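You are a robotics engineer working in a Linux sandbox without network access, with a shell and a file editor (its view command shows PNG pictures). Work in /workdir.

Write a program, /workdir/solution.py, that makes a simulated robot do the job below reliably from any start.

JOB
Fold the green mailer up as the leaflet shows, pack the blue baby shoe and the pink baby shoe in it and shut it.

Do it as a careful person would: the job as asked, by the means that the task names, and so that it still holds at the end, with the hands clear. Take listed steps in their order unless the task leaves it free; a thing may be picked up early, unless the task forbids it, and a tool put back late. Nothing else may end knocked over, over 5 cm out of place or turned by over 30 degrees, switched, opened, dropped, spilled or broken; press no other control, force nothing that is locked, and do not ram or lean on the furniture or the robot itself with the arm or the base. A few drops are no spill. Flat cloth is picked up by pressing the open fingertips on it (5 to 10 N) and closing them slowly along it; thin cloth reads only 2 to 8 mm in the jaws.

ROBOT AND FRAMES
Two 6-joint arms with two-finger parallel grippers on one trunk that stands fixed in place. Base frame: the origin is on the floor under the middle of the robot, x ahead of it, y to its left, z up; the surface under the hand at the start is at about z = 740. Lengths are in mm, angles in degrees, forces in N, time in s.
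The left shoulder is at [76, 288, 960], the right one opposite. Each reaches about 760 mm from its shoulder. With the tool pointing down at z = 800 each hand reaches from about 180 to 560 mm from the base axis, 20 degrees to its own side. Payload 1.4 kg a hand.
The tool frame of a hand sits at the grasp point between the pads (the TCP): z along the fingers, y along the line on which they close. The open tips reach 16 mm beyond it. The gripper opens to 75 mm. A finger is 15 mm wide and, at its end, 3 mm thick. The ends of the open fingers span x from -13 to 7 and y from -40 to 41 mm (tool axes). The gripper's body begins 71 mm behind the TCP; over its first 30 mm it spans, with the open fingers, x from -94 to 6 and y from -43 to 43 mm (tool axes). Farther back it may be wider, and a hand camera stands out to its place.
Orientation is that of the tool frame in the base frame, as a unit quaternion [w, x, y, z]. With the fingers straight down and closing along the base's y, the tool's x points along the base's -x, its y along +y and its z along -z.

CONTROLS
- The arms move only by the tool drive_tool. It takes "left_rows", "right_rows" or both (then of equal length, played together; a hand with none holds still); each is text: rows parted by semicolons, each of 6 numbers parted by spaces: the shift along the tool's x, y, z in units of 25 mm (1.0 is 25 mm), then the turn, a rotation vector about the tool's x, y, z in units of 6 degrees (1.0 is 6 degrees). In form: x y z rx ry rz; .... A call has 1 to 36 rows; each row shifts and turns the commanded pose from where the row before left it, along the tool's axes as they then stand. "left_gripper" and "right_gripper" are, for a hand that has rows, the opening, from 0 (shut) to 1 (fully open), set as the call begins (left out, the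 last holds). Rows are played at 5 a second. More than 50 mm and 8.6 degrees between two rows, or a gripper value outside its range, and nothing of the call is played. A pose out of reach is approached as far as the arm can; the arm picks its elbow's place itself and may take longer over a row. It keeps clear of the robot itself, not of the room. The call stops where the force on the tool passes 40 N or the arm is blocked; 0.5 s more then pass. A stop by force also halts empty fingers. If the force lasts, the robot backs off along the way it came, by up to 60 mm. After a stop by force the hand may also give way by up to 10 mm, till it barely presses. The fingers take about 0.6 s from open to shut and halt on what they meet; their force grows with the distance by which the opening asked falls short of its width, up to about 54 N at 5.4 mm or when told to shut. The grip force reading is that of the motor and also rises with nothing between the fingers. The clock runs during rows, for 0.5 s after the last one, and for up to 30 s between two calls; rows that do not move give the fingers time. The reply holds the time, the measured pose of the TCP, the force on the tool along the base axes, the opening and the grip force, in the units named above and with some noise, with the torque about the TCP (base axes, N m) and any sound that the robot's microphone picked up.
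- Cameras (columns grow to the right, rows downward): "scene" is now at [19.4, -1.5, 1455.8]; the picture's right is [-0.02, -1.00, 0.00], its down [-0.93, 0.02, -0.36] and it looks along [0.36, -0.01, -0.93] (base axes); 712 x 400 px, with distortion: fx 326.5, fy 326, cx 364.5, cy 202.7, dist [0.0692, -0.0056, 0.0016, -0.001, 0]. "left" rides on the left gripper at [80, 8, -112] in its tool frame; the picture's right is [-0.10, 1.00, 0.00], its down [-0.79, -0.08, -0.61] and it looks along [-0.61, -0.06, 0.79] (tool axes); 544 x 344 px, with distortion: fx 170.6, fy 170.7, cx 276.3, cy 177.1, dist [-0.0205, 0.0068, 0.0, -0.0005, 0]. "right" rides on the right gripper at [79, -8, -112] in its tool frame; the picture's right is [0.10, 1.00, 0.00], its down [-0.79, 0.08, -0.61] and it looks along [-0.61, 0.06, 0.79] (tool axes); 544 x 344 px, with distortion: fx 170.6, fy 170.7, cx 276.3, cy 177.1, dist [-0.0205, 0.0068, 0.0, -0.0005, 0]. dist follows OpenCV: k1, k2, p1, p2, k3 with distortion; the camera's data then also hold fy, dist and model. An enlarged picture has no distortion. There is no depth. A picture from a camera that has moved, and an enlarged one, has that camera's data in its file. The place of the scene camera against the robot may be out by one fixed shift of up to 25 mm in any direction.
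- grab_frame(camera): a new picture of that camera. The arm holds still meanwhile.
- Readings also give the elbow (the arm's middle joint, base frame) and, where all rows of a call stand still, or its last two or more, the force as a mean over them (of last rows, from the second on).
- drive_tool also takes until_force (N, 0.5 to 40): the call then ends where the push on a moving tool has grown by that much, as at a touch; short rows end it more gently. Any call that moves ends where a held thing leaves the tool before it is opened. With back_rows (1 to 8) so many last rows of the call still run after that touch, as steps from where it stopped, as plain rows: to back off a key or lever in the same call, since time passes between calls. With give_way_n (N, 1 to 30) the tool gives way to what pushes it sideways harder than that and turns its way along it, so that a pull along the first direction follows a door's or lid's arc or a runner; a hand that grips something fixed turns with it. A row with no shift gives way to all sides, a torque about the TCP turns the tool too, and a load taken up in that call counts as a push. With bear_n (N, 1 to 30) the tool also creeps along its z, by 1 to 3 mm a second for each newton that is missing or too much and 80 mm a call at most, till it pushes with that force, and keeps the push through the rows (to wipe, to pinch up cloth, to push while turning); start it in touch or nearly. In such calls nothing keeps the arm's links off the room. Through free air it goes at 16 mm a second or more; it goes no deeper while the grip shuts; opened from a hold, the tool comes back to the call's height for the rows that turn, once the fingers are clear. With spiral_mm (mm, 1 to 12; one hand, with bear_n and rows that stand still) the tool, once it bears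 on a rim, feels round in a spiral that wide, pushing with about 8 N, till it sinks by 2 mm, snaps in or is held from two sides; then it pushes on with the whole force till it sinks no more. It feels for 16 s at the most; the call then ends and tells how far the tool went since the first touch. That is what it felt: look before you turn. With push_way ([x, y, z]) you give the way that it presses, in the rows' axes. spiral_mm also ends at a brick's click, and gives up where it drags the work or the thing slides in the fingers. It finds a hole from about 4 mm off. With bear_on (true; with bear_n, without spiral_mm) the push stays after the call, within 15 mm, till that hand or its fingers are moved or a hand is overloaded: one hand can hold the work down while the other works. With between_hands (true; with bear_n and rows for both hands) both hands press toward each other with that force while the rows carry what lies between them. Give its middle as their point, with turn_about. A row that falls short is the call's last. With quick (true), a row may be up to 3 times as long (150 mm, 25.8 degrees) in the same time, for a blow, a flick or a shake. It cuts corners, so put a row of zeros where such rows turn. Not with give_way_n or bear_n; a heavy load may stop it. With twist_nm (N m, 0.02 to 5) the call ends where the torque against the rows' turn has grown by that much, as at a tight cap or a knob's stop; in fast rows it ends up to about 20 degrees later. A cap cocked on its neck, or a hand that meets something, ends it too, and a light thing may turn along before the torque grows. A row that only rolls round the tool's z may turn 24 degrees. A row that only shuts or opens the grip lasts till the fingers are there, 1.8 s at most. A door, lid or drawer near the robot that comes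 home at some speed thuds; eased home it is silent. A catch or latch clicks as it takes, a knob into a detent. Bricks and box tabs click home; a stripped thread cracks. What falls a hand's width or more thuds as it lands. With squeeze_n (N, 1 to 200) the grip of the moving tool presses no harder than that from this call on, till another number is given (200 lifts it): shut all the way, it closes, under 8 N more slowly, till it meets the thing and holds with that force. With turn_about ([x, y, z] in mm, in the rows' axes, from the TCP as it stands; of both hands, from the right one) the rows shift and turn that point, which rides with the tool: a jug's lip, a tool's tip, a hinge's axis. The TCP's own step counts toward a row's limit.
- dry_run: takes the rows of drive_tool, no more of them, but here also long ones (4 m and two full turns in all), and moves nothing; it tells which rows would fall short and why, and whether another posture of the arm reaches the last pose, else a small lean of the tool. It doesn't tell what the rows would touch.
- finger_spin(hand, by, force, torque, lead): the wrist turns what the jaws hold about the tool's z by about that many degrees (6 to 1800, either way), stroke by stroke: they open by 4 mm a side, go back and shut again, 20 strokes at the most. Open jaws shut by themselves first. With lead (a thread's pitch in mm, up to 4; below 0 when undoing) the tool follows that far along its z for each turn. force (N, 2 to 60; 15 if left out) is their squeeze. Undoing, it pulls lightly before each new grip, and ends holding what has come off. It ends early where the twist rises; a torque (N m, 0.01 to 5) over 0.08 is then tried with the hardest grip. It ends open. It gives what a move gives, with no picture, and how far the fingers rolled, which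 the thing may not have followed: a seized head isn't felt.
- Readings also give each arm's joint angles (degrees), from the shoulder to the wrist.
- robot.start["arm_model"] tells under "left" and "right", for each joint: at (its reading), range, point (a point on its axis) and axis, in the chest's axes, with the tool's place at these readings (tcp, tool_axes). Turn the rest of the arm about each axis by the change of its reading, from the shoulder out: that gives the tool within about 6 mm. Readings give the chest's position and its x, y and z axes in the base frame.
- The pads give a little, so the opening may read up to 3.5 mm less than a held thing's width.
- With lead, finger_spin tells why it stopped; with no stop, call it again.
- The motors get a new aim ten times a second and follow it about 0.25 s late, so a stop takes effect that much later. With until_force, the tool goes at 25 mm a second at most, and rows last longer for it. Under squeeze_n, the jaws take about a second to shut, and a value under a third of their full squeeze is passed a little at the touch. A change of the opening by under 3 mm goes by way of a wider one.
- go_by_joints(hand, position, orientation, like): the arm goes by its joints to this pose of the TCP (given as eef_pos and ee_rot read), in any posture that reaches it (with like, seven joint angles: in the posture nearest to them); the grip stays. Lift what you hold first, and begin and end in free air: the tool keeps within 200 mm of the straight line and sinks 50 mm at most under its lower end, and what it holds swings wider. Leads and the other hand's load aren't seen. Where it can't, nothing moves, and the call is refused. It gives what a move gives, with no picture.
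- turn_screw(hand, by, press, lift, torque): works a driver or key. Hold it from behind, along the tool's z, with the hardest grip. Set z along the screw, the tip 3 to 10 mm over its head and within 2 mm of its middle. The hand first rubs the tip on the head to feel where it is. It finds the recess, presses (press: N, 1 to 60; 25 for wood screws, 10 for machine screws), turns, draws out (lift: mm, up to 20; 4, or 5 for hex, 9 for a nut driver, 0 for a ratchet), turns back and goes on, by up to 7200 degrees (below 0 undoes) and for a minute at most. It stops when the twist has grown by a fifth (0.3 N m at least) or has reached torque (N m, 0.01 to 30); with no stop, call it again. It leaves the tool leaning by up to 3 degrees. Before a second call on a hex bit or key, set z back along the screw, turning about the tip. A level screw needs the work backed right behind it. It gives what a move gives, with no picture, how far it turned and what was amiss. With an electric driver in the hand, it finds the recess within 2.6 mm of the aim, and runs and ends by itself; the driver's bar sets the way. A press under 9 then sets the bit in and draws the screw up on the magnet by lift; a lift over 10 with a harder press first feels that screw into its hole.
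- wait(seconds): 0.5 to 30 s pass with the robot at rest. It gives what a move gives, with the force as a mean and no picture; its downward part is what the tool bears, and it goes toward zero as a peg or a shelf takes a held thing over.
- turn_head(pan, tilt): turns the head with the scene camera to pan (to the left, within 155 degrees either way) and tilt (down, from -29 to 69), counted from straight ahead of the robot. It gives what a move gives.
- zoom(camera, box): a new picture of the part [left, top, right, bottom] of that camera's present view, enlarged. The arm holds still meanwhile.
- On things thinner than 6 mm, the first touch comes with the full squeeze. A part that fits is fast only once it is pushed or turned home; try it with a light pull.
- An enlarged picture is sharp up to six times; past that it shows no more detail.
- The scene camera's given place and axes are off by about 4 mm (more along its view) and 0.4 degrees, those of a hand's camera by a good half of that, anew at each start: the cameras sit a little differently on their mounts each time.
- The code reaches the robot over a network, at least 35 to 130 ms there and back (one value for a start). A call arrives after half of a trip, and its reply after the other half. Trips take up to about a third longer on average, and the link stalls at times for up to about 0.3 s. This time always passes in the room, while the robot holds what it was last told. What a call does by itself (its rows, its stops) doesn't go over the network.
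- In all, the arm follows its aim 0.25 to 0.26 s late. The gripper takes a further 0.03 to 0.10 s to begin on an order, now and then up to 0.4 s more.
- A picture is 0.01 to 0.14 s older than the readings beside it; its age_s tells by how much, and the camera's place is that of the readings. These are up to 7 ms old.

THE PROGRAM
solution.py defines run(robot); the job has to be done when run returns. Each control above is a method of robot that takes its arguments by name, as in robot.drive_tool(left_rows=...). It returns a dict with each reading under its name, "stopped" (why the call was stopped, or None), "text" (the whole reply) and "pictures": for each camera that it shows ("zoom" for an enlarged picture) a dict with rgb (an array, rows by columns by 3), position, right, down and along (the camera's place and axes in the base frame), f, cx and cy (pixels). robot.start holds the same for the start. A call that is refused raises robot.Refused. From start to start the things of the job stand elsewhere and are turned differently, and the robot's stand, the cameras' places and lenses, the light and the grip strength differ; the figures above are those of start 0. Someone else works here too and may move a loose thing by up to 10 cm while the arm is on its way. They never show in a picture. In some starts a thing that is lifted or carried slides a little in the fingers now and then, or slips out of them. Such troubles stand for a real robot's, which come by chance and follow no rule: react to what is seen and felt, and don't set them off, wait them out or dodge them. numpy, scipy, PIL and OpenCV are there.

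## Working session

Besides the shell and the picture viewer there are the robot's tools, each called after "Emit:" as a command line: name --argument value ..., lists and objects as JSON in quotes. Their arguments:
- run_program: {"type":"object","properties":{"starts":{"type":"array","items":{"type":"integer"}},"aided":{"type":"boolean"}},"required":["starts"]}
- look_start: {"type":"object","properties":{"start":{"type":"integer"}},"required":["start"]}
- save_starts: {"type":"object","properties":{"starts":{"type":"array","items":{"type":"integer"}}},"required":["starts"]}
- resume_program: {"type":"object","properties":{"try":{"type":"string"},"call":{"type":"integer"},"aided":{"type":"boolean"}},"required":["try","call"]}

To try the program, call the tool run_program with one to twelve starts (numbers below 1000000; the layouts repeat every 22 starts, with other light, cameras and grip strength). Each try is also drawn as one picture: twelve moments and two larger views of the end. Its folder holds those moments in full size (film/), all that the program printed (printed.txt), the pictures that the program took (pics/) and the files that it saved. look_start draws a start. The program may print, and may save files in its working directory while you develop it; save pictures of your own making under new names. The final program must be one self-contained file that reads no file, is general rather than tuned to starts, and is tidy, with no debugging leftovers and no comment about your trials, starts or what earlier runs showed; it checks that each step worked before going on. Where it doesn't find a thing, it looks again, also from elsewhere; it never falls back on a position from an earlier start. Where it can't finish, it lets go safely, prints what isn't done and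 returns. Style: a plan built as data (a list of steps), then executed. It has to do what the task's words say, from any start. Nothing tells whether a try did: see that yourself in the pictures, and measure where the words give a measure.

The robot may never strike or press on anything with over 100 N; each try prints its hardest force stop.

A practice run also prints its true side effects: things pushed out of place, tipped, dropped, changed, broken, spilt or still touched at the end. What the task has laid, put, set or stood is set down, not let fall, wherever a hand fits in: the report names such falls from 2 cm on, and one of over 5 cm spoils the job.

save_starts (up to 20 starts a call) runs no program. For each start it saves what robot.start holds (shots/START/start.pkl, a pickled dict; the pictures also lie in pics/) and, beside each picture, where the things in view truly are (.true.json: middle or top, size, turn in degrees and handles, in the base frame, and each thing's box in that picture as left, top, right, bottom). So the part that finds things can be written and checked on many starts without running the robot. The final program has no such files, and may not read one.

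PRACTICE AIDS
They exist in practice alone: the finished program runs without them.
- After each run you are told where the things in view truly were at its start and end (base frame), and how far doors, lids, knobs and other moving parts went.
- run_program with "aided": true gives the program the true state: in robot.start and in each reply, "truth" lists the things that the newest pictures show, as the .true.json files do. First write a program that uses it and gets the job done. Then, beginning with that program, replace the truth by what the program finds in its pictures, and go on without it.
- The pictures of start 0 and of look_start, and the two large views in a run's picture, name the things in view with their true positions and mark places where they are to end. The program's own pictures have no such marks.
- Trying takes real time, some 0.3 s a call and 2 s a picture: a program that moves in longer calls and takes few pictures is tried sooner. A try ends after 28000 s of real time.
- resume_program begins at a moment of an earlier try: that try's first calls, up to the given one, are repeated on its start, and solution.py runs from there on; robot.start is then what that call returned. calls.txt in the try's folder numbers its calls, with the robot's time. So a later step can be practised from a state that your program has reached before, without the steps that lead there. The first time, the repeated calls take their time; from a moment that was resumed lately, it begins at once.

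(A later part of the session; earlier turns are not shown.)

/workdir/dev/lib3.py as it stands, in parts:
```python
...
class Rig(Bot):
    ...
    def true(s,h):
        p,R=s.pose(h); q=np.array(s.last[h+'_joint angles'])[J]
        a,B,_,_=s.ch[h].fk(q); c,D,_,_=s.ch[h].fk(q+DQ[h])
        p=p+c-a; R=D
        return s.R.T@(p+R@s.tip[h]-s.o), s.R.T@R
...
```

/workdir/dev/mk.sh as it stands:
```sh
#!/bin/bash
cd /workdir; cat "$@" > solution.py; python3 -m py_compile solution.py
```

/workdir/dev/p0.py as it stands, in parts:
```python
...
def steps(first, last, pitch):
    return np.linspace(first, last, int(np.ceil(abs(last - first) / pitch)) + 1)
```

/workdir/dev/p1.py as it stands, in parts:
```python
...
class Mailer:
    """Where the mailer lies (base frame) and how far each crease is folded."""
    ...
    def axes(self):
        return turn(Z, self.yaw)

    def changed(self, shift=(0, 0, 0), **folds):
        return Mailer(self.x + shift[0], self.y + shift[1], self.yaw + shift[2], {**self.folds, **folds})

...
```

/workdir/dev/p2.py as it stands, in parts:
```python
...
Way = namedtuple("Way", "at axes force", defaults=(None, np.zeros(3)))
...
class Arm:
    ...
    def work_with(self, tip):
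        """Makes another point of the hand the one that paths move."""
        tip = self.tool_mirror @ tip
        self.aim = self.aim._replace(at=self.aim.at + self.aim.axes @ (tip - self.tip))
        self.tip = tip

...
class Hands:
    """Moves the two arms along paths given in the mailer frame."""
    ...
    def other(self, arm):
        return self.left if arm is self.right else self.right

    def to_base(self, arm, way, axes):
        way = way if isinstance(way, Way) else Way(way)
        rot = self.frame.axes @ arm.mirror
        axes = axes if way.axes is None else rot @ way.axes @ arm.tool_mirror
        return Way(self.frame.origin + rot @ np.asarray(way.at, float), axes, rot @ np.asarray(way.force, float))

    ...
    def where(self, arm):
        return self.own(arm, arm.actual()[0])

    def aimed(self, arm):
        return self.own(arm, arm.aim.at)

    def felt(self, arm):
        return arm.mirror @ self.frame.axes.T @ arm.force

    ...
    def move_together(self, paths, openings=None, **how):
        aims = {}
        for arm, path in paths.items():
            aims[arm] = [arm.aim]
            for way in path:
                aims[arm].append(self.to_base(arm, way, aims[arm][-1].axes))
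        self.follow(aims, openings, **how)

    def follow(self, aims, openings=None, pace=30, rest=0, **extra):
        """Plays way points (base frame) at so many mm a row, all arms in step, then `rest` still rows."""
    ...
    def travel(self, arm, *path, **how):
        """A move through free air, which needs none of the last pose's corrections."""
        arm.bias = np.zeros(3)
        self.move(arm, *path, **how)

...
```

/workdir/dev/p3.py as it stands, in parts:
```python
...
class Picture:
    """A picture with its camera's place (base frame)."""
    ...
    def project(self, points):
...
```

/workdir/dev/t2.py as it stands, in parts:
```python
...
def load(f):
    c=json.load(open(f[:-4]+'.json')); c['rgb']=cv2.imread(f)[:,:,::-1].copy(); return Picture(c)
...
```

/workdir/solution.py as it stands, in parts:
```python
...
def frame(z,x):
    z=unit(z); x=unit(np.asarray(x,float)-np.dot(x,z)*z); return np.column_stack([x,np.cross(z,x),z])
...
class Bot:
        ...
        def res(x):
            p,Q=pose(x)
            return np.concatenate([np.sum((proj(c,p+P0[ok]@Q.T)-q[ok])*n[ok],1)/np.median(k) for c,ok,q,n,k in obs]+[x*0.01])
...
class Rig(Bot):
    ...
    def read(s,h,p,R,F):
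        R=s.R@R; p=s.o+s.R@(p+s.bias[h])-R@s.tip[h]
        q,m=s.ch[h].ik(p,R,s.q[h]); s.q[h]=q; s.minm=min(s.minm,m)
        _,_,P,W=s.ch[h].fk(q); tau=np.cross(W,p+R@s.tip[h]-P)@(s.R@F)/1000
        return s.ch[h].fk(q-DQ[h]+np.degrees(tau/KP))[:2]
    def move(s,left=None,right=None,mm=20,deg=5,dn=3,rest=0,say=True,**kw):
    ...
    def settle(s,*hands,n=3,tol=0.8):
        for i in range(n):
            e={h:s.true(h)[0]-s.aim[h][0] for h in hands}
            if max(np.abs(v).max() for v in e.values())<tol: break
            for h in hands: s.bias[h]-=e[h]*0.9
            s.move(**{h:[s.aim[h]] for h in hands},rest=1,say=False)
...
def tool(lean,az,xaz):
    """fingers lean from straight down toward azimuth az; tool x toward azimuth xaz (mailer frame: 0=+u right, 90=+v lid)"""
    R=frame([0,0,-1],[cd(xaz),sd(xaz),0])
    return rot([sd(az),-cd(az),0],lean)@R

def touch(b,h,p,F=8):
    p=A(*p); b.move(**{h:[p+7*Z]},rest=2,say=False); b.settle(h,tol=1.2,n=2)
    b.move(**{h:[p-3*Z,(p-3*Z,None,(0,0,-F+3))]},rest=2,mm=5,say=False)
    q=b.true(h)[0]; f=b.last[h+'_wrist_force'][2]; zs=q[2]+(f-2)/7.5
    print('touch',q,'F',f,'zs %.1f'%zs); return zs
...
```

View /workdir/runs/021_start12/film.png

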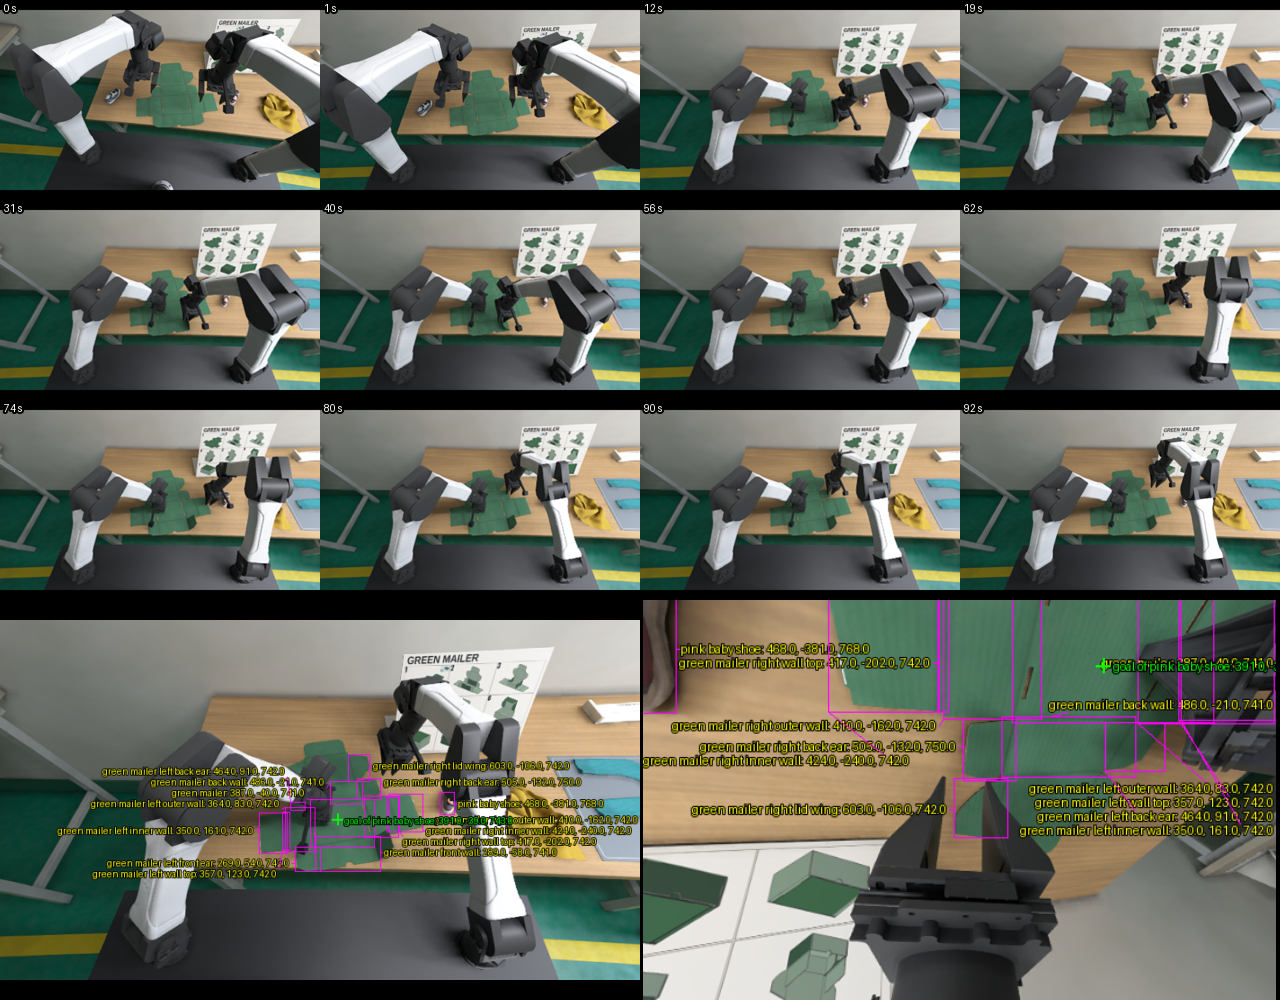

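```bash
cd /workdir; cat dev/geo.py; cat runs/021_start12/printed.txt; python3 -c "
import json
T=json.load(open('shots/12/pics/000_scene.true.json'))
for t in T['things']: print(t)
"; cat dev/lib1.py | head -120
```

```text
from scipy.spatial import ConvexHull
def boxp(x0,x1,y0,y1,z0,z1): return np.array([[x,y,z] for x in (x0,x1) for y in (y0,y1) for z in (z0,z1)],float)
def cyl(c,r,z0,z1,n=10): return np.array([[c[0]+r*np.cos(a),c[1]+r*np.sin(a),z] for a in np.arange(n)*2*np.pi/n for z in (z0,z1)])
def hand_parts(w,h):
    P={}
    for s,n in ((1,'f+'),(-1,'f-')):
        prof=[(16,-7,5,2.5),(-8,-28,6,8),(-56,-70,6,27),(-68,-78,6,27)]
        for k,(a,b) in enumerate(zip(prof,prof[1:])):
            P[n+str(k)]=np.array([[x,s*(w/2+y),z] for z,x0,x1,t in (a,b) for x in (x0,x1) for y in (0,t)],float)
    P['body']=boxp(-94,6,-max(43,w/2+27),max(43,w/2+27),-80,-68)
    P['body2']=boxp(-88,0,-43,43,-101,-80)
    P['motor']=cyl((-44,0),30,-185,-101)
    y=8 if h=='left' else -8
    Rc=rot([0,1,0],-37.7)
    P['cam']=boxp(-14,14,-14,14,-26,2)@Rc.T+A(80,y,-112)
    P['stalk']=np.r_[boxp(-16,-15,-4,4,-137,-127),boxp(80,81,y-4,y+4,-127,-117)]
    return P
def edges(pts):
    H=ConvexHull(pts,qhull_options='QJ'); E=set()
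    for i,(s,nb) in enumerate(zip(H.simplices,H.neighbors)):
        for k in range(3):
            if H.equations[i,:3]@H.equations[nb[k],:3]<0.999: E.add(tuple(sorted(np.delete(s,k))))
    return E
t7 l aim [-30.   0.  -9.] err [-4.1 -2.8  8.6] F [-10.5  -1.8  23.5] w 0.1
touch [149.8 -96.   -2.3] F 7.1 zs -1.6
[-2.   0.  -1.6] is [-2.5 -1.1 -1.5] F [12.1  1.4  4.4] -0.0 0.0
[-30.6   0.   48. ] is [-20.5  -1.   42.2] F [8.6 0.3 5.8] 47.7 0.0
[15.   0.   4.7] is [14.5 -4.1  5.8] F [-0.1 -0.5  1.8] 16.3 0.0
[-37.3   0.   46.1] is [-37.1  -0.8  44.1] F [ 0.6 -0.6 -2.7] 68.0 0.1
[8.4 0.  6.8] is [ 6.8 -0.7  7.1] F [-0.6 -0.9  0.4] 22.1 0.0
[-61.4   0.   51.3] is [-61.5   0.1  49.5] F [ 1.3 -1.1 -1.3] 95.6 0.0
[8.4 0.  6.8] is [ 8.2 -1.1  7.3] F [ 0.6 -1.7  2.5] 21.6 0.0
[-91.    0.   43.3] is [-89.1  -2.2  42.7] F [ 0.9 -1.9  0.9] 127.4 0.0
[8.4 0.  6.8] is [ 7.  -1.3  7.4] F [-0.4 -0.2  1. ] 23.0 0.0
[-105.4    0.    31.6] is [-104.    -2.8   32.3] F [ 2.2 -2.6  0.4] 146.0 0.0
[8.4 0.  6.8] is [6.6 0.6 9.1] F [-1.  -0.5  1.7] 25.6 0.0
touch [242.9  -0.4  -2.4] F 5.9 zs -1.9
[-2.   0.  -1.9] is [-3.  -0.6 -1.4] F [12.  -0.7  3.7] 0.0 -0.0 -0.0
[-36.4   0.   92.6] is [-57.2  -0.9  88.3] F [ 0.6 -0.2 -1.5] 0.6 -0.6 -0.5
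[15.   0.   4.4] is [12.7 -1.3  6.9] F [-1.  -0.1  0.4] 0.6 -0.6 -0.5
touch [150.   94.3  -2.3] F 6.6 zs -1.7
[-2.   0.  -1.7] is [-5.4 -1.  -0.9] F [10.4 -0.1  3.5] -0.0 0.0
[-30.6   0.   47.9] is [-16.4  -0.6  35.3] F [9.7 3.5 3.7] 37.3 0.0
[15.   0.   4.6] is [14.2 -2.   7.5] F [ 0.5 -1.   0.6] 17.9 0.0
{'name': 'green mailer', 'centre': [386.0, -37.0, 741.0], 'size': [176.0, 128.0, 3.0], 'yaw': -80.0, 'tilt': 0, 'foot_top_z': [740.0, 743.0], 'box': [358, 187, 428, 235]}
{'name': 'blue baby shoe', 'centre': [400.0, 349.0, 768.0], 'size': [111.0, 46.0, 55.0], 'yaw': -22.0, 'tilt': 0, 'foot_top_z': [740.0, 795.0], 'box': [234, 174, 267, 209]}
{'name': 'green mailer inside', 'top': [390.0, -37.0, 743.0], 'size': [132.0, 101.0], 'yaw': -80.0}
{'name': 'pink baby shoe', 'centre': [468.0, -381.0, 768.0], 'size': [111.0, 46.0, 55.0], 'yaw': -26.0, 'tilt': 0, 'foot_top_z': [740.0, 795.0], 'box': [510, 177, 532, 211]}
{'name': 'green mailer right front ear', 'centre': [309.0, -167.0, 741.0], 'handles': [[317.0, -189.0, 741.0]], 'moves': 'turns', 'axis': [-0.98, -0.18, 0.0], 'pivot': [302.0, -139.0, 741.0], 'now': -0.0, 'shut_open': [90.0, 0.0], 'box': [427, 228, 454, 255]}
{'name': 'green mailer left wall top', 'centre': [356.0, 125.0, 741.0], 'moves': 'turns', 'axis': [0.98, 0.18, 0.0], 'pivot': [357.0, 121.0, 741.0], 'now': 0.0, 'shut_open': [90.0, 0.0], 'box': [330, 194, 333, 236]}
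{'name': 'green mailer left inner wall', 'centre': [349.0, 163.0, 741.0], 'handles': [[344.0, 191.0, 741.0]], 'moves': 'turns', 'axis': [0.98, 0.18, 0.0], 'pivot': [356.0, 128.0, 741.0], 'now': 0.0, 'shut_open': [90.0, 0.0], 'box': [302, 195, 331, 237]}
{'name': 'green mailer left outer wall', 'centre': [363.0, 86.0, 741.0], 'moves': 'turns', 'axis': [0.98, 0.18, 0.0], 'pivot': [370.0, 50.0, 741.0], 'now': -0.0, 'shut_open': [90.0, 0.0], 'box': [331, 191, 361, 237]}
{'name': 'green mailer left front ear', 'centre': [268.0, 57.0, 741.0], 'handles': [[268.0, 80.0, 741.0]], 'moves': 'turns', 'axis': [0.98, 0.18, 0.0], 'pivot': [271.0, 28.0, 741.0], 'now': -0.0, 'shut_open': [90.0, 0.0], 'box': [339, 235, 364, 261]}
{'name': 'green mailer front wall', 'centre': [288.0, -55.0, 741.0], 'moves': 'turns', 'axis': [-0.18, 0.98, 0.0], 'pivot': [323.0, -49.0, 741.0], 'now': 0.0, 'shut_open': [90.0, 0.0], 'box': [362, 229, 432, 262]}
{'name': 'green mailer right outer wall', 'centre': [409.0, -160.0, 741.0], 'moves': 'turns', 'axis': [-0.98, -0.18, 0.0], 'pivot': [402.0, -124.0, 741.0], 'now': 0.0, 'shut_open': [90.0, 0.0], 'box': [420, 185, 457, 229]}
{'name': 'green mailer right wall top', 'centre': [416.0, -199.0, 741.0], 'moves': 'turns', 'axis': [-0.98, -0.18, 0.0], 'pivot': [415.0, -196.0, 741.0], 'now': 0.0, 'shut_open': [90.0, 0.0], 'box': [449, 195, 458, 226]}
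{'name': 'green mailer right inner wall', 'centre': [423.0, -238.0, 741.0], 'handles': [[428.0, -266.0, 741.0]], 'moves': 'turns', 'axis': [-0.98, -0.18, 0.0], 'pivot': [417.0, -203.0, 741.0], 'now': 0.0, 'shut_open': [90.0, 0.0], 'box': [451, 185, 485, 226]}
{'name': 'green mailer left back ear', 'centre': [463.0, 93.0, 741.0], 'handles': [[455.0, 115.0, 741.0]], 'moves': 'turns', 'axis': [0.98, 0.18, 0.0], 'pivot': [470.0, 65.0, 741.0], 'now': 0.0, 'shut_open': [90.0, 0.0], 'box': [337, 171, 359, 192]}
{'name': 'green mailer right back ear', 'centre': [504.0, -131.0, 741.0], 'handles': [[505.0, -155.0, 741.0]], 'moves': 'turns', 'axis': [-0.98, -0.18, 0.0], 'pivot': [501.0, -102.0, 741.0], 'now': 0.0, 'shut_open': [90.0, 0.0], 'box': [415, 166, 440, 187]}
{'name': 'green mailer back wall', 'centre': [485.0, -19.0, 741.0], 'moves': 'turns', 'axis': [0.18, -0.98, 0.0], 'pivot': [449.0, -26.0, 741.0], 'now': -0.0, 'shut_open': [90.0, 0.0], 'box': [357, 166, 419, 191]}
from scipy.optimize import least_squares
from scipy.ndimage import map_coordinates
HALF=[(11,-136),(84,-136),(84,-134.3),(119,-132),(143.5,-118.3),(143.5,-71),(139.5,-67),None,
      (143,-65),(160.6,-65),(160.6,-61),(236.8,-57.5),(236.8,-46),None,(236.8,-20),(236.8,20),None,(236.8,46),(236.8,57.5),(160.6,61),(160.6,65),(143,65),None,
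      (139.5,67),(143.5,71),(143.5,118.3),(119,132),(100,133.3),None,(97,144.5),(108,152),(119,163),(130,177),(139.5,191.5),(139.5,230),(77,253),(77,259),(71.7,259),(71.7,303),(70,311),(66,318),(59,323.3),(50,325),(0,325)]
def outline(step=6):
    P=[];N=[]
    for a,b in zip(HALF,HALF[1:]):
        if a is None or b is None: continue
        a,b=A(*a),A(*b); L=np.linalg.norm(b-a)
        if L<7: continue
        n=max(1,int(L/step)); t=(b-a)/L
        for i in range(n):
            p=a+(b-a)*(i+.5)/n
            P+=[p,p*[-1,1]]; N+=[A(t[1],-t[0]),A(-t[1],-t[0])]
    return np.c_[P,np.full(len(P),1.3)],np.c_[N,np.zeros(len(N))]
def greenness(c):
    if 'g' not in c:
        im=c['rgb'].astype(np.float32); c['g']=cv2.GaussianBlur(im[...,1]-im[...,0],(0,0),0.6)
    return c['g']
def find_edges(c,P,N,reach):
    g=greenness(c); H,W=g.shape
    a=proj(c,P); T=np.cross(N,A(0,0,1)) 
    t=proj(c,P+T)-a; n=np.c_[t[:,1],-t[:,0]]; n/=np.linalg.norm(n,axis=1)[:,None]
    k=np.sum((proj(c,P+N)-a)*n,1); n*=np.sign(k)[:,None]; k=np.abs(k)
    r=max(3,int(reach*np.median(k))); s=np.arange(-r-3,r+3.1,.5)
    q=a[:,None]+n[:,None]*s[None,:,None]
    v=map_coordinates(g,[q[...,1],q[...,0]],order=1,cval=np.nan)
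    ok=np.isfinite(v).all(1)&((P-c['position'])@c['along']>20); v=np.nan_to_num(v)
    d=(v[:,:-12]-v[:,12:])*(v[:,:-12]>12)*(v[:,12:]<-5)+0.5*(v[:,4:-8]-v[:,8:-4])
    j=d.argmax(1); i=np.arange(len(P)); hi=v[i,j]; lo=v[i,j+12]
    ok&=(hi>15)&(lo<-5)
    seg=v[i[:,None],j[:,None]+np.arange(13)]
    lev=0.62*hi+0.38*lo*0.7
    m=np.clip((seg<lev[:,None]).argmax(1),1,12)
    f=(seg[i,m-1]-lev)/np.maximum(seg[i,m-1]-seg[i,m],1e-6)
    return ok,a+n*(s[j]+.5*(m-1+np.clip(f,0,1)))[:,None],n,k
def fit_blank(cams,o,R,reaches=(30,15,8,4,3),free=6):
    P0,N0=outline()
    def pose(x):
        x=np.r_[x[0],x[1],0,0,0,x[2]] if free==3 else x
        return o+x[:3],Rot.from_rotvec(x[3:]/200).as_matrix()@R
    x=np.zeros(free)
    for reach in reaches:
        p,Q=pose(x); obs=[(c,)+find_edges(c,p+P0@Q.T,N0@Q.T,reach) for c in cams]
        def res(x):
            p,Q=pose(x)
            return np.concatenate([np.sum((proj(c,p+P0[ok]@Q.T)-q[ok])*n[ok],1)/np.median(k) for c,ok,q,n,k in obs]+[x*0.01])
        r=least_squares(res,x,loss='cauchy',f_scale=reach/6); x=r.x
    e=np.abs(r.fun[:-free])
    return pose(x)+(int((e<1.5).sum()),float(np.median(e)))
```

```bash
cd /workdir/dev; cat > d0.py <<'EOF'


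# ---- dev hooks
import pickle, io, base64, zlib, traceback
np.set_printoptions(precision=1, suppress=True, linewidth=200)
class Tap:
    def __init__(s, robot, n=0): s.r=robot; s.n=n; s.start=robot.start; s.Refused=robot.Refused; s.last=robot.start; s.truth=robot.start.get('truth',[])
    def __getattr__(s,name):
        f=getattr(s.r,name)
        def call(**k):
            r=f(**k); s.n+=1; s.last=r
            if r.get('truth') and r.get('pictures'): s.truth=r['truth']
            return r
        return call
class Pk(pickle.Pickler):
    def persistent_id(s,o):
        if isinstance(o,Tap): return 'robot'
        if isinstance(o,type) and globals().get(o.__name__) is o and not o.__module__.startswith(('numpy','scipy')): return o.__name__
def ck(job,name):
    with open(f'ck_{name}_{job.robot.n}.pkl','wb') as f: Pk(f).dump(job)
def unck(robot):
    tap=Tap(robot,RESUME[1])
    class Up(pickle.Unpickler):
        def persistent_load(s,k): return tap if k=='robot' else globals()[k]
    return Up(io.BytesIO(zlib.decompress(base64.b64decode(RESUME[2])))).load()
def short(n):
    n=n.replace('green mailer ','').replace(' wall','').replace('lid wing','wing')
    return n
def abbr(n): 
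    w=n.split(); return ''.join(x[0].upper() for x in w[:-1])+w[-1][:3]
def truth_mailer(job):
    m=job.hands.frame.changed()
    for t in job.robot.truth:
        if t['name']=='green mailer': m.x,m.y,m.yaw=*t['centre'][:2],t['yaw']; m.tilt=t['tilt']
        elif 'now' in t:
            n=short(t['name']); n='tuck' if 'tuck' in n else n
            if n in m.folds: m.folds[n]=t['now']
    return m
def shot(job,cam='scene',at=(0,40,60),half=170,say='',follow=True):
    h=job.hands
    if cam=='scene':
        if not hasattr(job,'dev_scene'):
            p=Picture(job.robot.grab_frame(camera='scene')['pictures']['scene']); p.rgb=p.logs=p.tint=p.green=None; job.dev_scene=p
        c=job.dev_scene.project(h.frame.origin+h.frame.axes@vec(*at)); r=half*0.42
        job.robot.zoom(camera='scene',box=[int(max(0,c[0]-r*1.5)),int(max(0,c[1]-r)),int(min(712,c[0]+r*1.5)),int(min(400,c[1]+r))])
    else: job.robot.zoom(camera=cam,box=[72,0,472,253])
    m=truth_mailer(job)
    seen=[('tuck' if 'tuck' in t['name'] else short(t['name']),t['now']) for t in job.robot.truth if 'now' in t]
    print(' [%d]'%job.robot.n,say,'%.0f,%.0f,%.0f'%(m.x,m.y,m.yaw),'tilt%s'%m.tilt if getattr(m,'tilt',0) else '',' '.join('%s=%.0f'%(abbr(n),a) for n,a in sorted(seen) if abs(a)>0.9),h.heard); h.heard=''
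    if follow: h.frame=m
    else: h.frame.folds=m.folds
def st(job,arm,say=''):
    h=job.hands; print('  ',say,arm.name[0],'aim',h.aimed(arm),'err',h.where(arm)-h.aimed(arm),'F',h.felt(arm),'w%.0f'%arm.opening)
def run(robot):
    job=unck(robot) if RESUME else Job(Tap(robot))
    try: experiment(job,RESUME[0] if RESUME else None)
    except Failed as e:
        print('FAILED',e,[f.name+':%d'%f.lineno for f in traceback.extract_tb(e.__traceback__)][2:-1])
        for a in job.hands.both: st(job,a)
        shot(job)
EOF
cat > res.py <<'EOF'
#!/usr/bin/env python3
# res.py [run-prefix|- checkpoint|-] files... : build solution.py (dev), optionally with an embedded checkpoint
import sys,glob,zlib,base64,os,subprocess
run,name=sys.argv[1:3]; r='None'
if run!='-':
    fs=sorted(glob.glob(f'/workdir/runs/{run}*/ck_{name}_*.pkl')); assert len(fs)==1,fs
    f=fs[0]; n=int(f[:-4].split('_')[-1]); r=repr((name,n,base64.b64encode(zlib.compress(open(f,'rb').read())).decode()))
    print('try',f.split('/')[-2],'call',n)
open('/workdir/solution.py','w').write(''.join(open(f'/workdir/dev/{x}.py').read() for x in sys.argv[3:])+'\nRESUME='+r+'\n')
subprocess.run(['python3','-m','py_compile','/workdir/solution.py'])
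EOF
chmod +x res.py
cat > p5.py <<'EOF'


# ---------------------------------------------------------------- the job

HOLD = -22 * Z


def ray(out, deg):
    return cos(deg) * out + sin(deg) * Z


class Job:
    def __init__(self, robot):
        self.robot = robot
        self.hands = Hands(robot)
        self.left, self.right = self.hands.both

    def park(self, *arms):
        aims = {}
        for arm in arms or self.hands.both:
            arm.work_with(SHUT_TIP)
            arm.bias = np.zeros(3)
            high = vec(*arm.aim.at[:2], max(arm.aim.at[2], 900))
            aims[arm] = [arm.aim, Way(high, arm.aim.axes), Way(vec(300, -400 * arm.side, 950), tool(0, 0, 180))]
        self.hands.follow(aims, pace=40)

    def hold(self, arm, at, axes, above=50):
        """Pins the card to the table with the shut fingertips."""
        arm.work_with(SHUT_TIP)
        self.hands.travel(arm, Way(at + above * Z, axes), at + 12 * Z, opening=0)
        self.hands.move(arm, at + CARD * Z, Way(at + CARD * Z, None, HOLD), pace=6, rest=1)

    def let_go(self, arm, height=50):
        at = self.hands.aimed(arm)
        self.hands.move(arm, at + 3 * Z, at + height * Z)

    def pry(self, arm, edge, out, length, axes, top=60):
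        """Lifts a flat flap by friction on its edge, so far that its crease keeps it ajar."""
        hands = self.hands
        arm.work_with(SHUT_TIP + 16 * np.sign(axes[:, 1] @ out) * V)
        hands.travel(arm, Way(edge + 10 * out + 40 * Z, axes), opening=30)
        edge = edge + hands.touch(arm, edge + 6 * out) * Z
        hands.move(arm, Way(edge, None, -2 * out - Z), Way(edge - 2 * out, None, -5 * out),
                   Way(edge - 2 * out, None, -10 * out), rest=3)
        crease = edge - length * out
        hands.move(arm, *[Way(crease + (length - 2) * ray(out, a), None, -9 * ray(out, a))
                          for a in steps(5, top, 5)], pace=8)
        st(self, arm, 'pried')
        hands.move(arm, crease + (length + 3) * ray(out, top), crease + (length + 25) * ray(out, top))
EOF
cat > e.py <<'EOF'
def experiment(job,at):
    h=job.hands; L,R=h.both
    if at is None:
        job.robot.turn_head(pan=0,tilt=60); job.park(); shot(job,half=300)
        goal=Mailer(390,0,-90); m=h.frame
        for a in h.both: a.work_with(SHUT_TIP)
        T=tool(28,180,-90); p=vec(75,0,0)
        h.move_together({a:[Way(p+90*U+120*Z,T),p+12*Z] for a in h.both},{L:0,R:0})
        h.move_together({a:[p+CARD*Z,Way(p+CARD*Z,None,-10*Z)] for a in h.both},pace=6,rest=1)
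        for a in h.both: st(job,a)
        aims={a:[a.aim] for a in h.both}
        for t in np.linspace(0,1,5)[1:]:
            h.frame=m.changed(t*vec(goal.x-m.x,goal.y-m.y,goal.yaw-m.yaw))
            for a in h.both: aims[a].append(h.to_base(a,Way(p+CARD*Z,None,-10*Z),a.aim.axes))
        h.follow(aims,pace=10,rest=1)
        for a in h.both: st(job,a)
        shot(job,follow=False)
        h.settle(L,R,within=3,tries=0)
        h.move_together({a:[p+6*Z,p+60*Z+30*U] for a in h.both})
        job.park(); shot(job,half=300); ck(job,'flat')
    for a in (R,L):
        o=h.other(a)
        job.hold(o,vec(-118,0,0),tool(40,180,-90)); st(job,o,'hold')
        h.travel(a,Way(vec(260,0,90),tool(15,180,-90)))
        job.pry(a,vec(236.8,0,0),U,73,tool(15,180,-90)); 
        job.let_go(o,90); job.park(); shot(job,half=300); ck(job,'inner'+a.name)
EOF
./res.py - - p0 p1 p2 p3 p5 d0 e
```

```text
(no output)
```

Emit:
run_program --starts '[12]' --aided true

```text
start 12: the program ran to its end; ended at 76 s after 38 calls; force stops 0; side effects: none; picture: runs/022_start12/film.png
truly, at the start (base frame, mm): green mailer middle [386.0, -37.0, 741.0], turned -80.0 degrees; blue baby shoe middle [400.0, 349.0, 768.0], turned -22.0 degrees; green mailer inside top [390.0, -37.0, 743.0], turned -80.0 degrees; pink baby shoe middle [468.0, -381.0, 768.0], turned -26.0 degrees; green mailer right front ear middle [309.0, -167.0, 741.0], turned to -0.0 degrees (shut 90.0, open 0.0); green mailer left wall top middle [356.0, 125.0, 741.0], turned to 0.0 degrees (shut 90.0, open 0.0); green mailer left inner wall middle [349.0, 163.0, 741.0], turned to 0.0 degrees (shut 90.0, open 0.0); green mailer left outer wall middle [363.0, 86.0, 741.0], turned to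 -0.0 degrees (shut 90.0, open 0.0); green mailer left front ear middle [268.0, 57.0, 741.0], turned to -0.0 degrees (shut 90.0, open 0.0); green mailer front wall middle [288.0, -55.0, 741.0], turned to 0.0 degrees (shut 90.0, open 0.0); green mailer right outer wall middle [409.0, -160.0, 741.0], turned to 0.0 degrees (shut 90.0, open 0.0); green mailer right wall top middle [416.0, -199.0, 741.0], turned to 0.0 degrees (shut 90.0, open 0.0); green mailer right inner wall middle [423.0, -238.0, 741.0], turned to 0.0 degrees (shut 90.0, open 0.0); green mailer left back ear middle [463.0, 93.0, 741.0], turned to 0.0 degrees (shut 90.0, open 0.0); green mailer right back ear middle [504.0, -131.0, 741.0], turned to 0.0 degrees (shut 90.0, open 0.0); green mailer back wall middle [485.0, -19.0, 741.0], turned to -0.0 degrees (shut 90.0, open 0.0)
truly, at the end (base frame, mm): green mailer middle [387.0, -9.0, 742.0], turned -86.0 degrees; blue baby shoe middle [400.0, 349.0, 768.0], turned -22.0 degrees; green mailer inside top [391.0, -9.0, 743.0], turned -86.0 degrees; pink baby shoe middle [468.0, -381.0, 768.0], turned -26.0 degrees; green mailer left inner wall middle [372.0, 193.0, 751.0], turned to 14.6 degrees (shut 90.0, open 0.0); green mailer right inner wall middle [401.0, -212.0, 751.0], turned to 15.1 degrees (shut 90.0, open 0.0); yellow duster middle [405.0, -600.0, 757.0]; green mailer left wall top middle [374.0, 155.0, 742.0], turned to 0.2 degrees (shut 90.0, open 0.0); green mailer right wall top middle [399.0, -174.0, 742.0], turned to 0.1 degrees (shut 90.0, open 0.0); green mailer right front ear middle [296.0, -130.0, 742.0], turned to 0.0 degrees (shut 90.0, open 0.0); green mailer left outer wall middle [377.0, 115.0, 741.0], turned to -0.0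 degrees (shut 90.0, open 0.0); green mailer right outer wall middle [396.0, -134.0, 741.0], turned to -0.0 degrees (shut 90.0, open 0.0); green mailer left front ear middle [279.0, 97.0, 742.0], turned to 0.0 degrees (shut 90.0, open 0.0); green mailer left back ear middle [477.0, 112.0, 742.0], turned to 0.1 degrees (shut 90.0, open 0.0); green mailer right back ear middle [494.0, -116.0, 742.0], turned to 0.0 degrees (shut 90.0, open 0.0); green mailer front wall middle [287.0, -17.0, 742.0], turned to 0.2 degrees (shut 90.0, open 0.0)
truly, parts that move: green mailer right front ear turns from 90 (shut) to 0 (open) degrees: -0 at the start, -0 to -0 on the way, 0 at the end; green mailer left wall top turns from 90 (shut) to 0 (open) degrees: 0 at the start, 0 to 11.2 on the way, 0.2 at the end; green mailer left inner wall turns from 90 (shut) to 0 (open) degrees: 0 at the start, 0 to 37 on the way, 14.6 at the end; green mailer left outer wall turns from 90 (shut) to 0 (open) degrees: -0 at the start, -0.1 to -0 on the way, -0 at the end; green mailer left front ear turns from 90 (shut) to 0 (open) degrees: -0 at the start, -0 to -0 on the way, 0 at the end; green mailer front wall turns from 90 (shut) to 0 (open) degrees: 0 at the start, 0 to 0.2 on the way, 0.2 at the end; green mailer right outer wall turns from 90 (shut) to 0 (open) degrees: 0 at the start, -0.1 to 0 on the way, -0 at the end; green mailer right wall top turns from 90 (shut) to 0 (open) degrees: 0 at the start, 0 to 10.4 on the way, 0.1 at the end
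 [4]  386,-37,-80   
    l aim [75.   0.   2.6] err [ 3.4 -4.1 -4.9] F [ 0.3 -1.7 10.8] w0
    r aim [75.  -0.   2.6] err [ 1.6 -2.4 -2.9] F [ 0.5  0.8 13.1] w0
    l aim [75.   0.   2.6] err [-1.2 -4.5 -4.6] F [-2.8 -0.2  7.5] w0
    r aim [75.  -0.   2.6] err [14.4 -1.2 -2.9] F [ 8.8  3.  21.2] w0
 [8]  387,-15,-85   
 [11]  387,-9,-86   
   hold l aim [-118.    -0.     2.6] err [  7.7  -7.3 -14.8] F [ 7.8  0.  29.4] w0
   pried r aim [199.3   0.   59.5] err [10.1  0.6 -6.9] F [9.6 2.3 8. ] w31
 [25]  387,-10,-86  Rinn=15 
   hold r aim [-118.     0.     2.6] err [  3.8  -8.6 -10.1] F [ 7.3 -1.6 29.4] w0
   pried l aim [199.3  -0.   58.8] err [16.5 -0.7 -6.6] F [11.2  2.8  6.8] w31
 [38]  387,-9,-86  Linn=15 Rinn=15
```

```bash
cd /workdir/dev; cat > e.py <<'EOF'
def experiment(job,at):
    h=job.hands; L,R=h.both
    if at=='innerleft':
        job.hold(R,vec(0,185,0),tool(38,125,-80),above=90); st(job,R,'hold')
        T=tool(25,127,-90)
        h.travel(L,Way(vec(170,190,90),T))
        job.pry(L,vec(139.5,203,0),U,62.5,T)
        h.move(L,vec(170,150,110)); job.let_go(R,60); shot(job,half=300)
        job.hold(R,vec(45,20,0),tool(45,180,0),above=70); st(job,R,'hold')
        T=tool(15,90,0)
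        h.travel(L,Way(vec(120,-140,90),T))
        job.pry(L,vec(45,-136,0),-V,72.3,T)
        h.move(L,vec(170,-100,120)); shot(job,half=300); job.let_go(R,40)
        ck(job,'pried')
    job.hold(R,vec(50,-40,0),tool(45,180,0),above=30); st(job,R,'hold')
    T=tool(45,160,-110); L.work_with(SHUT_TIP)
    h.travel(L,Way(vec(170,150,120),T),vec(155,203,25),opening=0)
    f=h.touch(L,vec(152,203,3)); print('floor',f)
    h.move(L,vec(152,203,f+1.5),vec(126,203,f+1.5),pace=8,rest=1); st(job,L)
    arc=lambda a:vec(126,63.7,0)+139*ray(V,a)
    for a,b in ((4,40),(40,90),(90,118)):
        h.move(L,*[arc(x) for x in steps(a,b,6)],pace=15,rest=1); st(job,L); shot(job,half=250,follow=False)
    h.move(L,*[arc(x) for x in steps(118,80,6)],arc(80)+50*U,pace=15); shot(job,half=250); ck(job,'back')
EOF
./res.py 022 innerleft p0 p1 p2 p3 p5 d0 e
```

```text
try 022_start12 call 38
```

Emit:
resume_program --try "022_start12" --call 38 --aided true

```text
start 12: the program ran to its end; ended at 84 s after 3 calls; force stops 1, the hardest at 43 N; side effects: shoe mailer lid is still touched; picture: runs/023_start12/film.png
truly, at the start (base frame, mm): green mailer middle [386.0, -37.0, 741.0], turned -80.0 degrees; blue baby shoe middle [400.0, 349.0, 768.0], turned -22.0 degrees; green mailer inside top [390.0, -37.0, 743.0], turned -80.0 degrees; pink baby shoe middle [468.0, -381.0, 768.0], turned -26.0 degrees; green mailer right front ear middle [309.0, -167.0, 741.0], turned to -0.0 degrees (shut 90.0, open 0.0); green mailer left wall top middle [356.0, 125.0, 741.0], turned to 0.0 degrees (shut 90.0, open 0.0); green mailer left inner wall middle [349.0, 163.0, 741.0], turned to 0.0 degrees (shut 90.0, open 0.0); green mailer left outer wall middle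 [363.0, 86.0, 741.0], turned to -0.0 degrees (shut 90.0, open 0.0); green mailer left front ear middle [268.0, 57.0, 741.0], turned to -0.0 degrees (shut 90.0, open 0.0); green mailer front wall middle [288.0, -55.0, 741.0], turned to 0.0 degrees (shut 90.0, open 0.0); green mailer right outer wall middle [409.0, -160.0, 741.0], turned to 0.0 degrees (shut 90.0, open 0.0); green mailer right wall top middle [416.0, -199.0, 741.0], turned to 0.0 degrees (shut 90.0, open 0.0); green mailer right inner wall middle [423.0, -238.0, 741.0], turned to 0.0 degrees (shut 90.0, open 0.0); green mailer left back ear middle [463.0, 93.0, 741.0], turned to 0.0 degrees (shut 90.0, open 0.0); green mailer right back ear middle [504.0, -131.0, 741.0], turned to 0.0 degrees (shut 90.0, open 0.0); green mailer back wall middle [485.0, -19.0, 741.0], turned to -0.0 degrees (shut 90.0, open 0.0)
truly, at the end (base frame, mm): green mailer middle [390.0, -9.0, 742.0], turned -86.0 degrees; blue baby shoe middle [400.0, 349.0, 768.0], turned -22.0 degrees; green mailer inside top [394.0, -9.0, 743.0], turned -86.0 degrees; pink baby shoe middle [468.0, -381.0, 768.0], turned -26.0 degrees; green mailer lid middle [589.0, 5.0, 741.0], turned to 0.0 degrees (shut 90.0, open 0.0); green mailer back wall middle [490.0, -2.0, 742.0], turned to -0.1 degrees (shut 90.0, open 0.0); green mailer right lid wing middle [597.0, -99.0, 742.0], turned to 0.3 degrees (shut 90.0, open 0.0); green mailer left lid wing middle [582.0, 110.0, 742.0], turned to 0.2 degrees (shut 90.0, open 0.0); green mailer tuck flap middle [684.0, 12.0, 742.0], turned to 0.0 degrees (shut 90.0, open 0.0); green mailer right back ear middle [497.0, -115.0, 742.0], turned to 0.1 degrees (shut 90.0, open 0.0); green mailer left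 back ear middle [481.0, 112.0, 742.0], turned to 0.1 degrees (shut 90.0, open 0.0); green mailer right outer wall middle [399.0, -134.0, 742.0], turned to 0.0 degrees (shut 90.0, open 0.0); green mailer left outer wall middle [381.0, 116.0, 742.0], turned to 0.0 degrees (shut 90.0, open 0.0); green mailer right wall top middle [402.0, -173.0, 742.0], turned to 0.1 degrees (shut 90.0, open 0.0); green mailer left wall top middle [378.0, 155.0, 742.0], turned to 0.2 degrees (shut 90.0, open 0.0); green mailer right inner wall middle [404.0, -211.0, 751.0], turned to 15.2 degrees (shut 90.0, open 0.0)
truly, parts that move: green mailer right front ear turns from 90 (shut) to 0 (open) degrees: -0 at the start, -0 to -0 on the way, 0 at the end; green mailer left wall top turns from 90 (shut) to 0 (open) degrees: 0 at the start, 0 to 11.6 on the way, 0.2 at the end; green mailer left inner wall turns from 90 (shut) to 0 (open) degrees: 0 at the start, 0 to 36.7 on the way, 13.7 at the end; green mailer left outer wall turns from 90 (shut) to 0 (open) degrees: -0 at the start, -0.1 to -0 on the way, 0 at the end; green mailer left front ear turns from 90 (shut) to 0 (open) degrees: -0 at the start, -0 to -0 on the way, 0 at the end; green mailer front wall turns from 90 (shut) to 0 (open) degrees: 0 at the start, 0 to 0.2 on the way, 0.1 at the end; green mailer right outer wall turns from 90 (shut) to 0 (open) degrees: 0 at the start, -0.1 to 0 on the way, 0 at the end; green mailer right wall top turns from 90 (shut) to 0 (open) degrees: 0 at the start, 0 to 10.6 on the way, 0.1 at the end
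FAILED a move was cut short (stopped in row 11 (right hand): the force on the tool passed its limit at 43 N (the readings are from after the stop); the commanded pose is now the measured one) ['hold:568', 'move:322', 'move_together:330', 'follow:354']
    l aim [414.1 -58.3 210. ] err [-0.5  1.8  0.2] F [ 0.5 -0.5  0.1] w30
    r aim [ -4.4 182.5   5.8] err [0. 0. 0.] F [-0.5  2.2  7. ] w0
 [41]  390,-9,-86  Rinn=15
```

```bash
cd /workdir/dev; python3 - <<'EOF'
s=open('p2.py').read()
s=s.rstrip('\n')+'''

    def press(self, arm, at, newtons):
        """Bears down on a point with about that force."""
        asked = 0.35 * newtons
        for _ in range(4):
            self.move(arm, Way(at, None, -asked * Z), pace=5, rest=1)
            if arm.force[2] > 0.85 * newtons:
                return
            asked += 0.7 * (newtons - arm.force[2])
'''
open('p2.py','w').write(s)
s=open('p5.py').read()
s=s.replace("self.hands.move(arm, at + CARD * Z, Way(at + CARD * Z, None, HOLD), pace=6, rest=1)","self.hands.press(arm, at + CARD * Z, newtons)").replace("def hold(self, arm, at, axes, above=50):","def hold(self, arm, at, axes, above=50, newtons=22):").replace("HOLD = -22 * Z\n\n\n","")
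open('p5.py','w').write(s)
EOF
./res.py 022 innerleft p0 p1 p2 p3 p5 d0 e
```

```text
try 022_start12 call 38
```

Emit:
resume_program --try "022_start12" --call 38 --aided true

```text
start 12: the program ran to its end; ended at 153 s after 45 calls; force stops 0; side effects: shoe mailer is still touched; picture: runs/024_start12/film.png
truly, at the start (base frame, mm): green mailer middle [386.0, -37.0, 741.0], turned -80.0 degrees; blue baby shoe middle [400.0, 349.0, 768.0], turned -22.0 degrees; green mailer inside top [390.0, -37.0, 743.0], turned -80.0 degrees; pink baby shoe middle [468.0, -381.0, 768.0], turned -26.0 degrees; green mailer right front ear middle [309.0, -167.0, 741.0], turned to -0.0 degrees (shut 90.0, open 0.0); green mailer left wall top middle [356.0, 125.0, 741.0], turned to 0.0 degrees (shut 90.0, open 0.0); green mailer left inner wall middle [349.0, 163.0, 741.0], turned to 0.0 degrees (shut 90.0, open 0.0); green mailer left outer wall middle [363.0, 86.0, 741.0], turned to -0.0 degrees (shut 90.0, open 0.0); green mailer left front ear middle [268.0, 57.0, 741.0], turned to -0.0 degrees (shut 90.0, open 0.0); green mailer front wall middle [288.0, -55.0, 741.0], turned to 0.0 degrees (shut 90.0, open 0.0); green mailer right outer wall middle [409.0, -160.0, 741.0], turned to 0.0 degrees (shut 90.0, open 0.0); green mailer right wall top middle [416.0, -199.0, 741.0], turned to 0.0 degrees (shut 90.0, open 0.0); green mailer right inner wall middle [423.0, -238.0, 741.0], turned to 0.0 degrees (shut 90.0, open 0.0); green mailer left back ear middle [463.0, 93.0, 741.0], turned to 0.0 degrees (shut 90.0, open 0.0); green mailer right back ear middle [504.0, -131.0, 741.0], turned to 0.0 degrees (shut 90.0, open 0.0); green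 mailer back wall middle [485.0, -19.0, 741.0], turned to -0.0 degrees (shut 90.0, open 0.0)
truly, at the end (base frame, mm): green mailer middle [408.0, -6.0, 741.0], turned -94.0 degrees; blue baby shoe middle [400.0, 349.0, 768.0], turned -22.0 degrees; green mailer inside top [412.0, -6.0, 743.0], turned -94.0 degrees; pink baby shoe middle [468.0, -381.0, 768.0], turned -26.0 degrees; green mailer right outer wall middle [399.0, -130.0, 741.0], turned to 0.0 degrees (shut 90.0, open 0.0); green mailer front wall middle [308.0, 1.0, 742.0], turned to 0.1 degrees (shut 90.0, open 0.0); green mailer right front ear middle [301.0, -112.0, 742.0], turned to 0.0 degrees (shut 90.0, open 0.0); green mailer right wall top middle [397.0, -170.0, 742.0], turned to 0.1 degrees (shut 90.0, open 0.0); green mailer back wall middle [508.0, -13.0, 742.0], turned to 0.0 degrees (shut 90.0, open 0.0); green mailer right back ear middle [499.0, -126.0, 742.0], turned to 0.2 degrees (shut 90.0, open 0.0); green mailer right inner wall middle [394.0, -208.0, 751.0], turned to 15.2 degrees (shut 90.0, open 0.0); green mailer left inner wall middle [422.0, 197.0, 751.0], turned to 13.7 degrees (shut 90.0, open 0.0); green mailer left wall top middle [419.0, 159.0, 742.0], turned to 0.1 degrees (shut 90.0, open 0.0); green mailer left back ear middle [514.0, 101.0, 742.0], turned to 0.1 degrees (shut 90.0, open 0.0); green mailer left outer wall middle [416.0, 119.0, 742.0], turned to 0.2 degrees (shut 90.0, open 0.0); green mailer left front ear middle [317.0, 115.0, 742.0], turned to 0.0 degrees (shut 90.0, open 0.0)
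truly, parts that move: green mailer right front ear turns from 90 (shut) to 0 (open) degrees: -0 at the start, -0 to -0 on the way, 0 at the end; green mailer left wall top turns from 90 (shut) to 0 (open) degrees: 0 at the start, 0 to 0.2 on the way, 0.1 at the end; green mailer left inner wall turns from 90 (shut) to 0 (open) degrees: 0 at the start, 0 to 13.7 on the way, 13.7 at the end; green mailer left outer wall turns from 90 (shut) to 0 (open) degrees: -0 at the start, -0 to 0.2 on the way, 0.2 at the end; green mailer left front ear turns from 90 (shut) to 0 (open) degrees: -0 at the start, -0 to -0 on the way, 0 at the end; green mailer front wall turns from 90 (shut) to 0 (open) degrees: 0 at the start, 0 to 0.1 on the way, 0.1 at the end; green mailer right outer wall turns from 90 (shut) to 0 (open) degrees: 0 at the start, 0 to 0.1 on the way, 0 at the end; green mailer right wall top turns from 90 (shut) to 0 (open) degrees: 0 at the start, 0 to 0.1 on the way, 0.1 at the end
   hold r aim [ -0.  185.    2.6] err [-0.4 -4.2 -0.1] F [ 3.8 -9.7 19.7] w0
   pried l aim [107.2 203.   50.3] err [-14.1  -9.7 -11.1] F [ 3.  -4.   0.8] w30
 [52]  393,-7,-86  Linn=14 
   hold r aim [45.  20.   2.6] err [ 1.1 -4.1  0.7] F [ 9.9 -3.8 24.2] w0
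   pried l aim [ 45.  -98.9  60.7] err [-3.5 10.  -7.2] F [ 2.3 -0.7 -0.2] w30
 [65]  404,-4,-91  Linn=14 Rinn=15 
   hold r aim [ 50.  -40.    2.6] err [-6.5  4.8 -0.4] F [ 0.2  0.5 20. ] w0
floor -4.300993853629252
    l aim [126.  203.   -2.8] err [6.2 7.6 0.7] F [ 1.9 -4.1  2.5] w0
    l aim [126.  170.2  89.3] err [ 2.6 -1.6 -6.8] F [ 0.7  5.  -0.2] w0
 [77]  408,-6,-94  Rinn=15 
    l aim [126.   63.7 139. ] err [-1.3 -1.2 -5.4] F [ 0.   2.7 -1. ] w0
 [79]  408,-6,-94  Linn=14 Rinn=15 
    l aim [126.   -1.6 122.7] err [ 0.5 -2.7 -3.1] F [-0.2  3.1 -0.7] w0
 [81]  408,-6,-94  Linn=14 Rinn=15 
 [83]  408,-6,-94  Linn=14 Rinn=15
```

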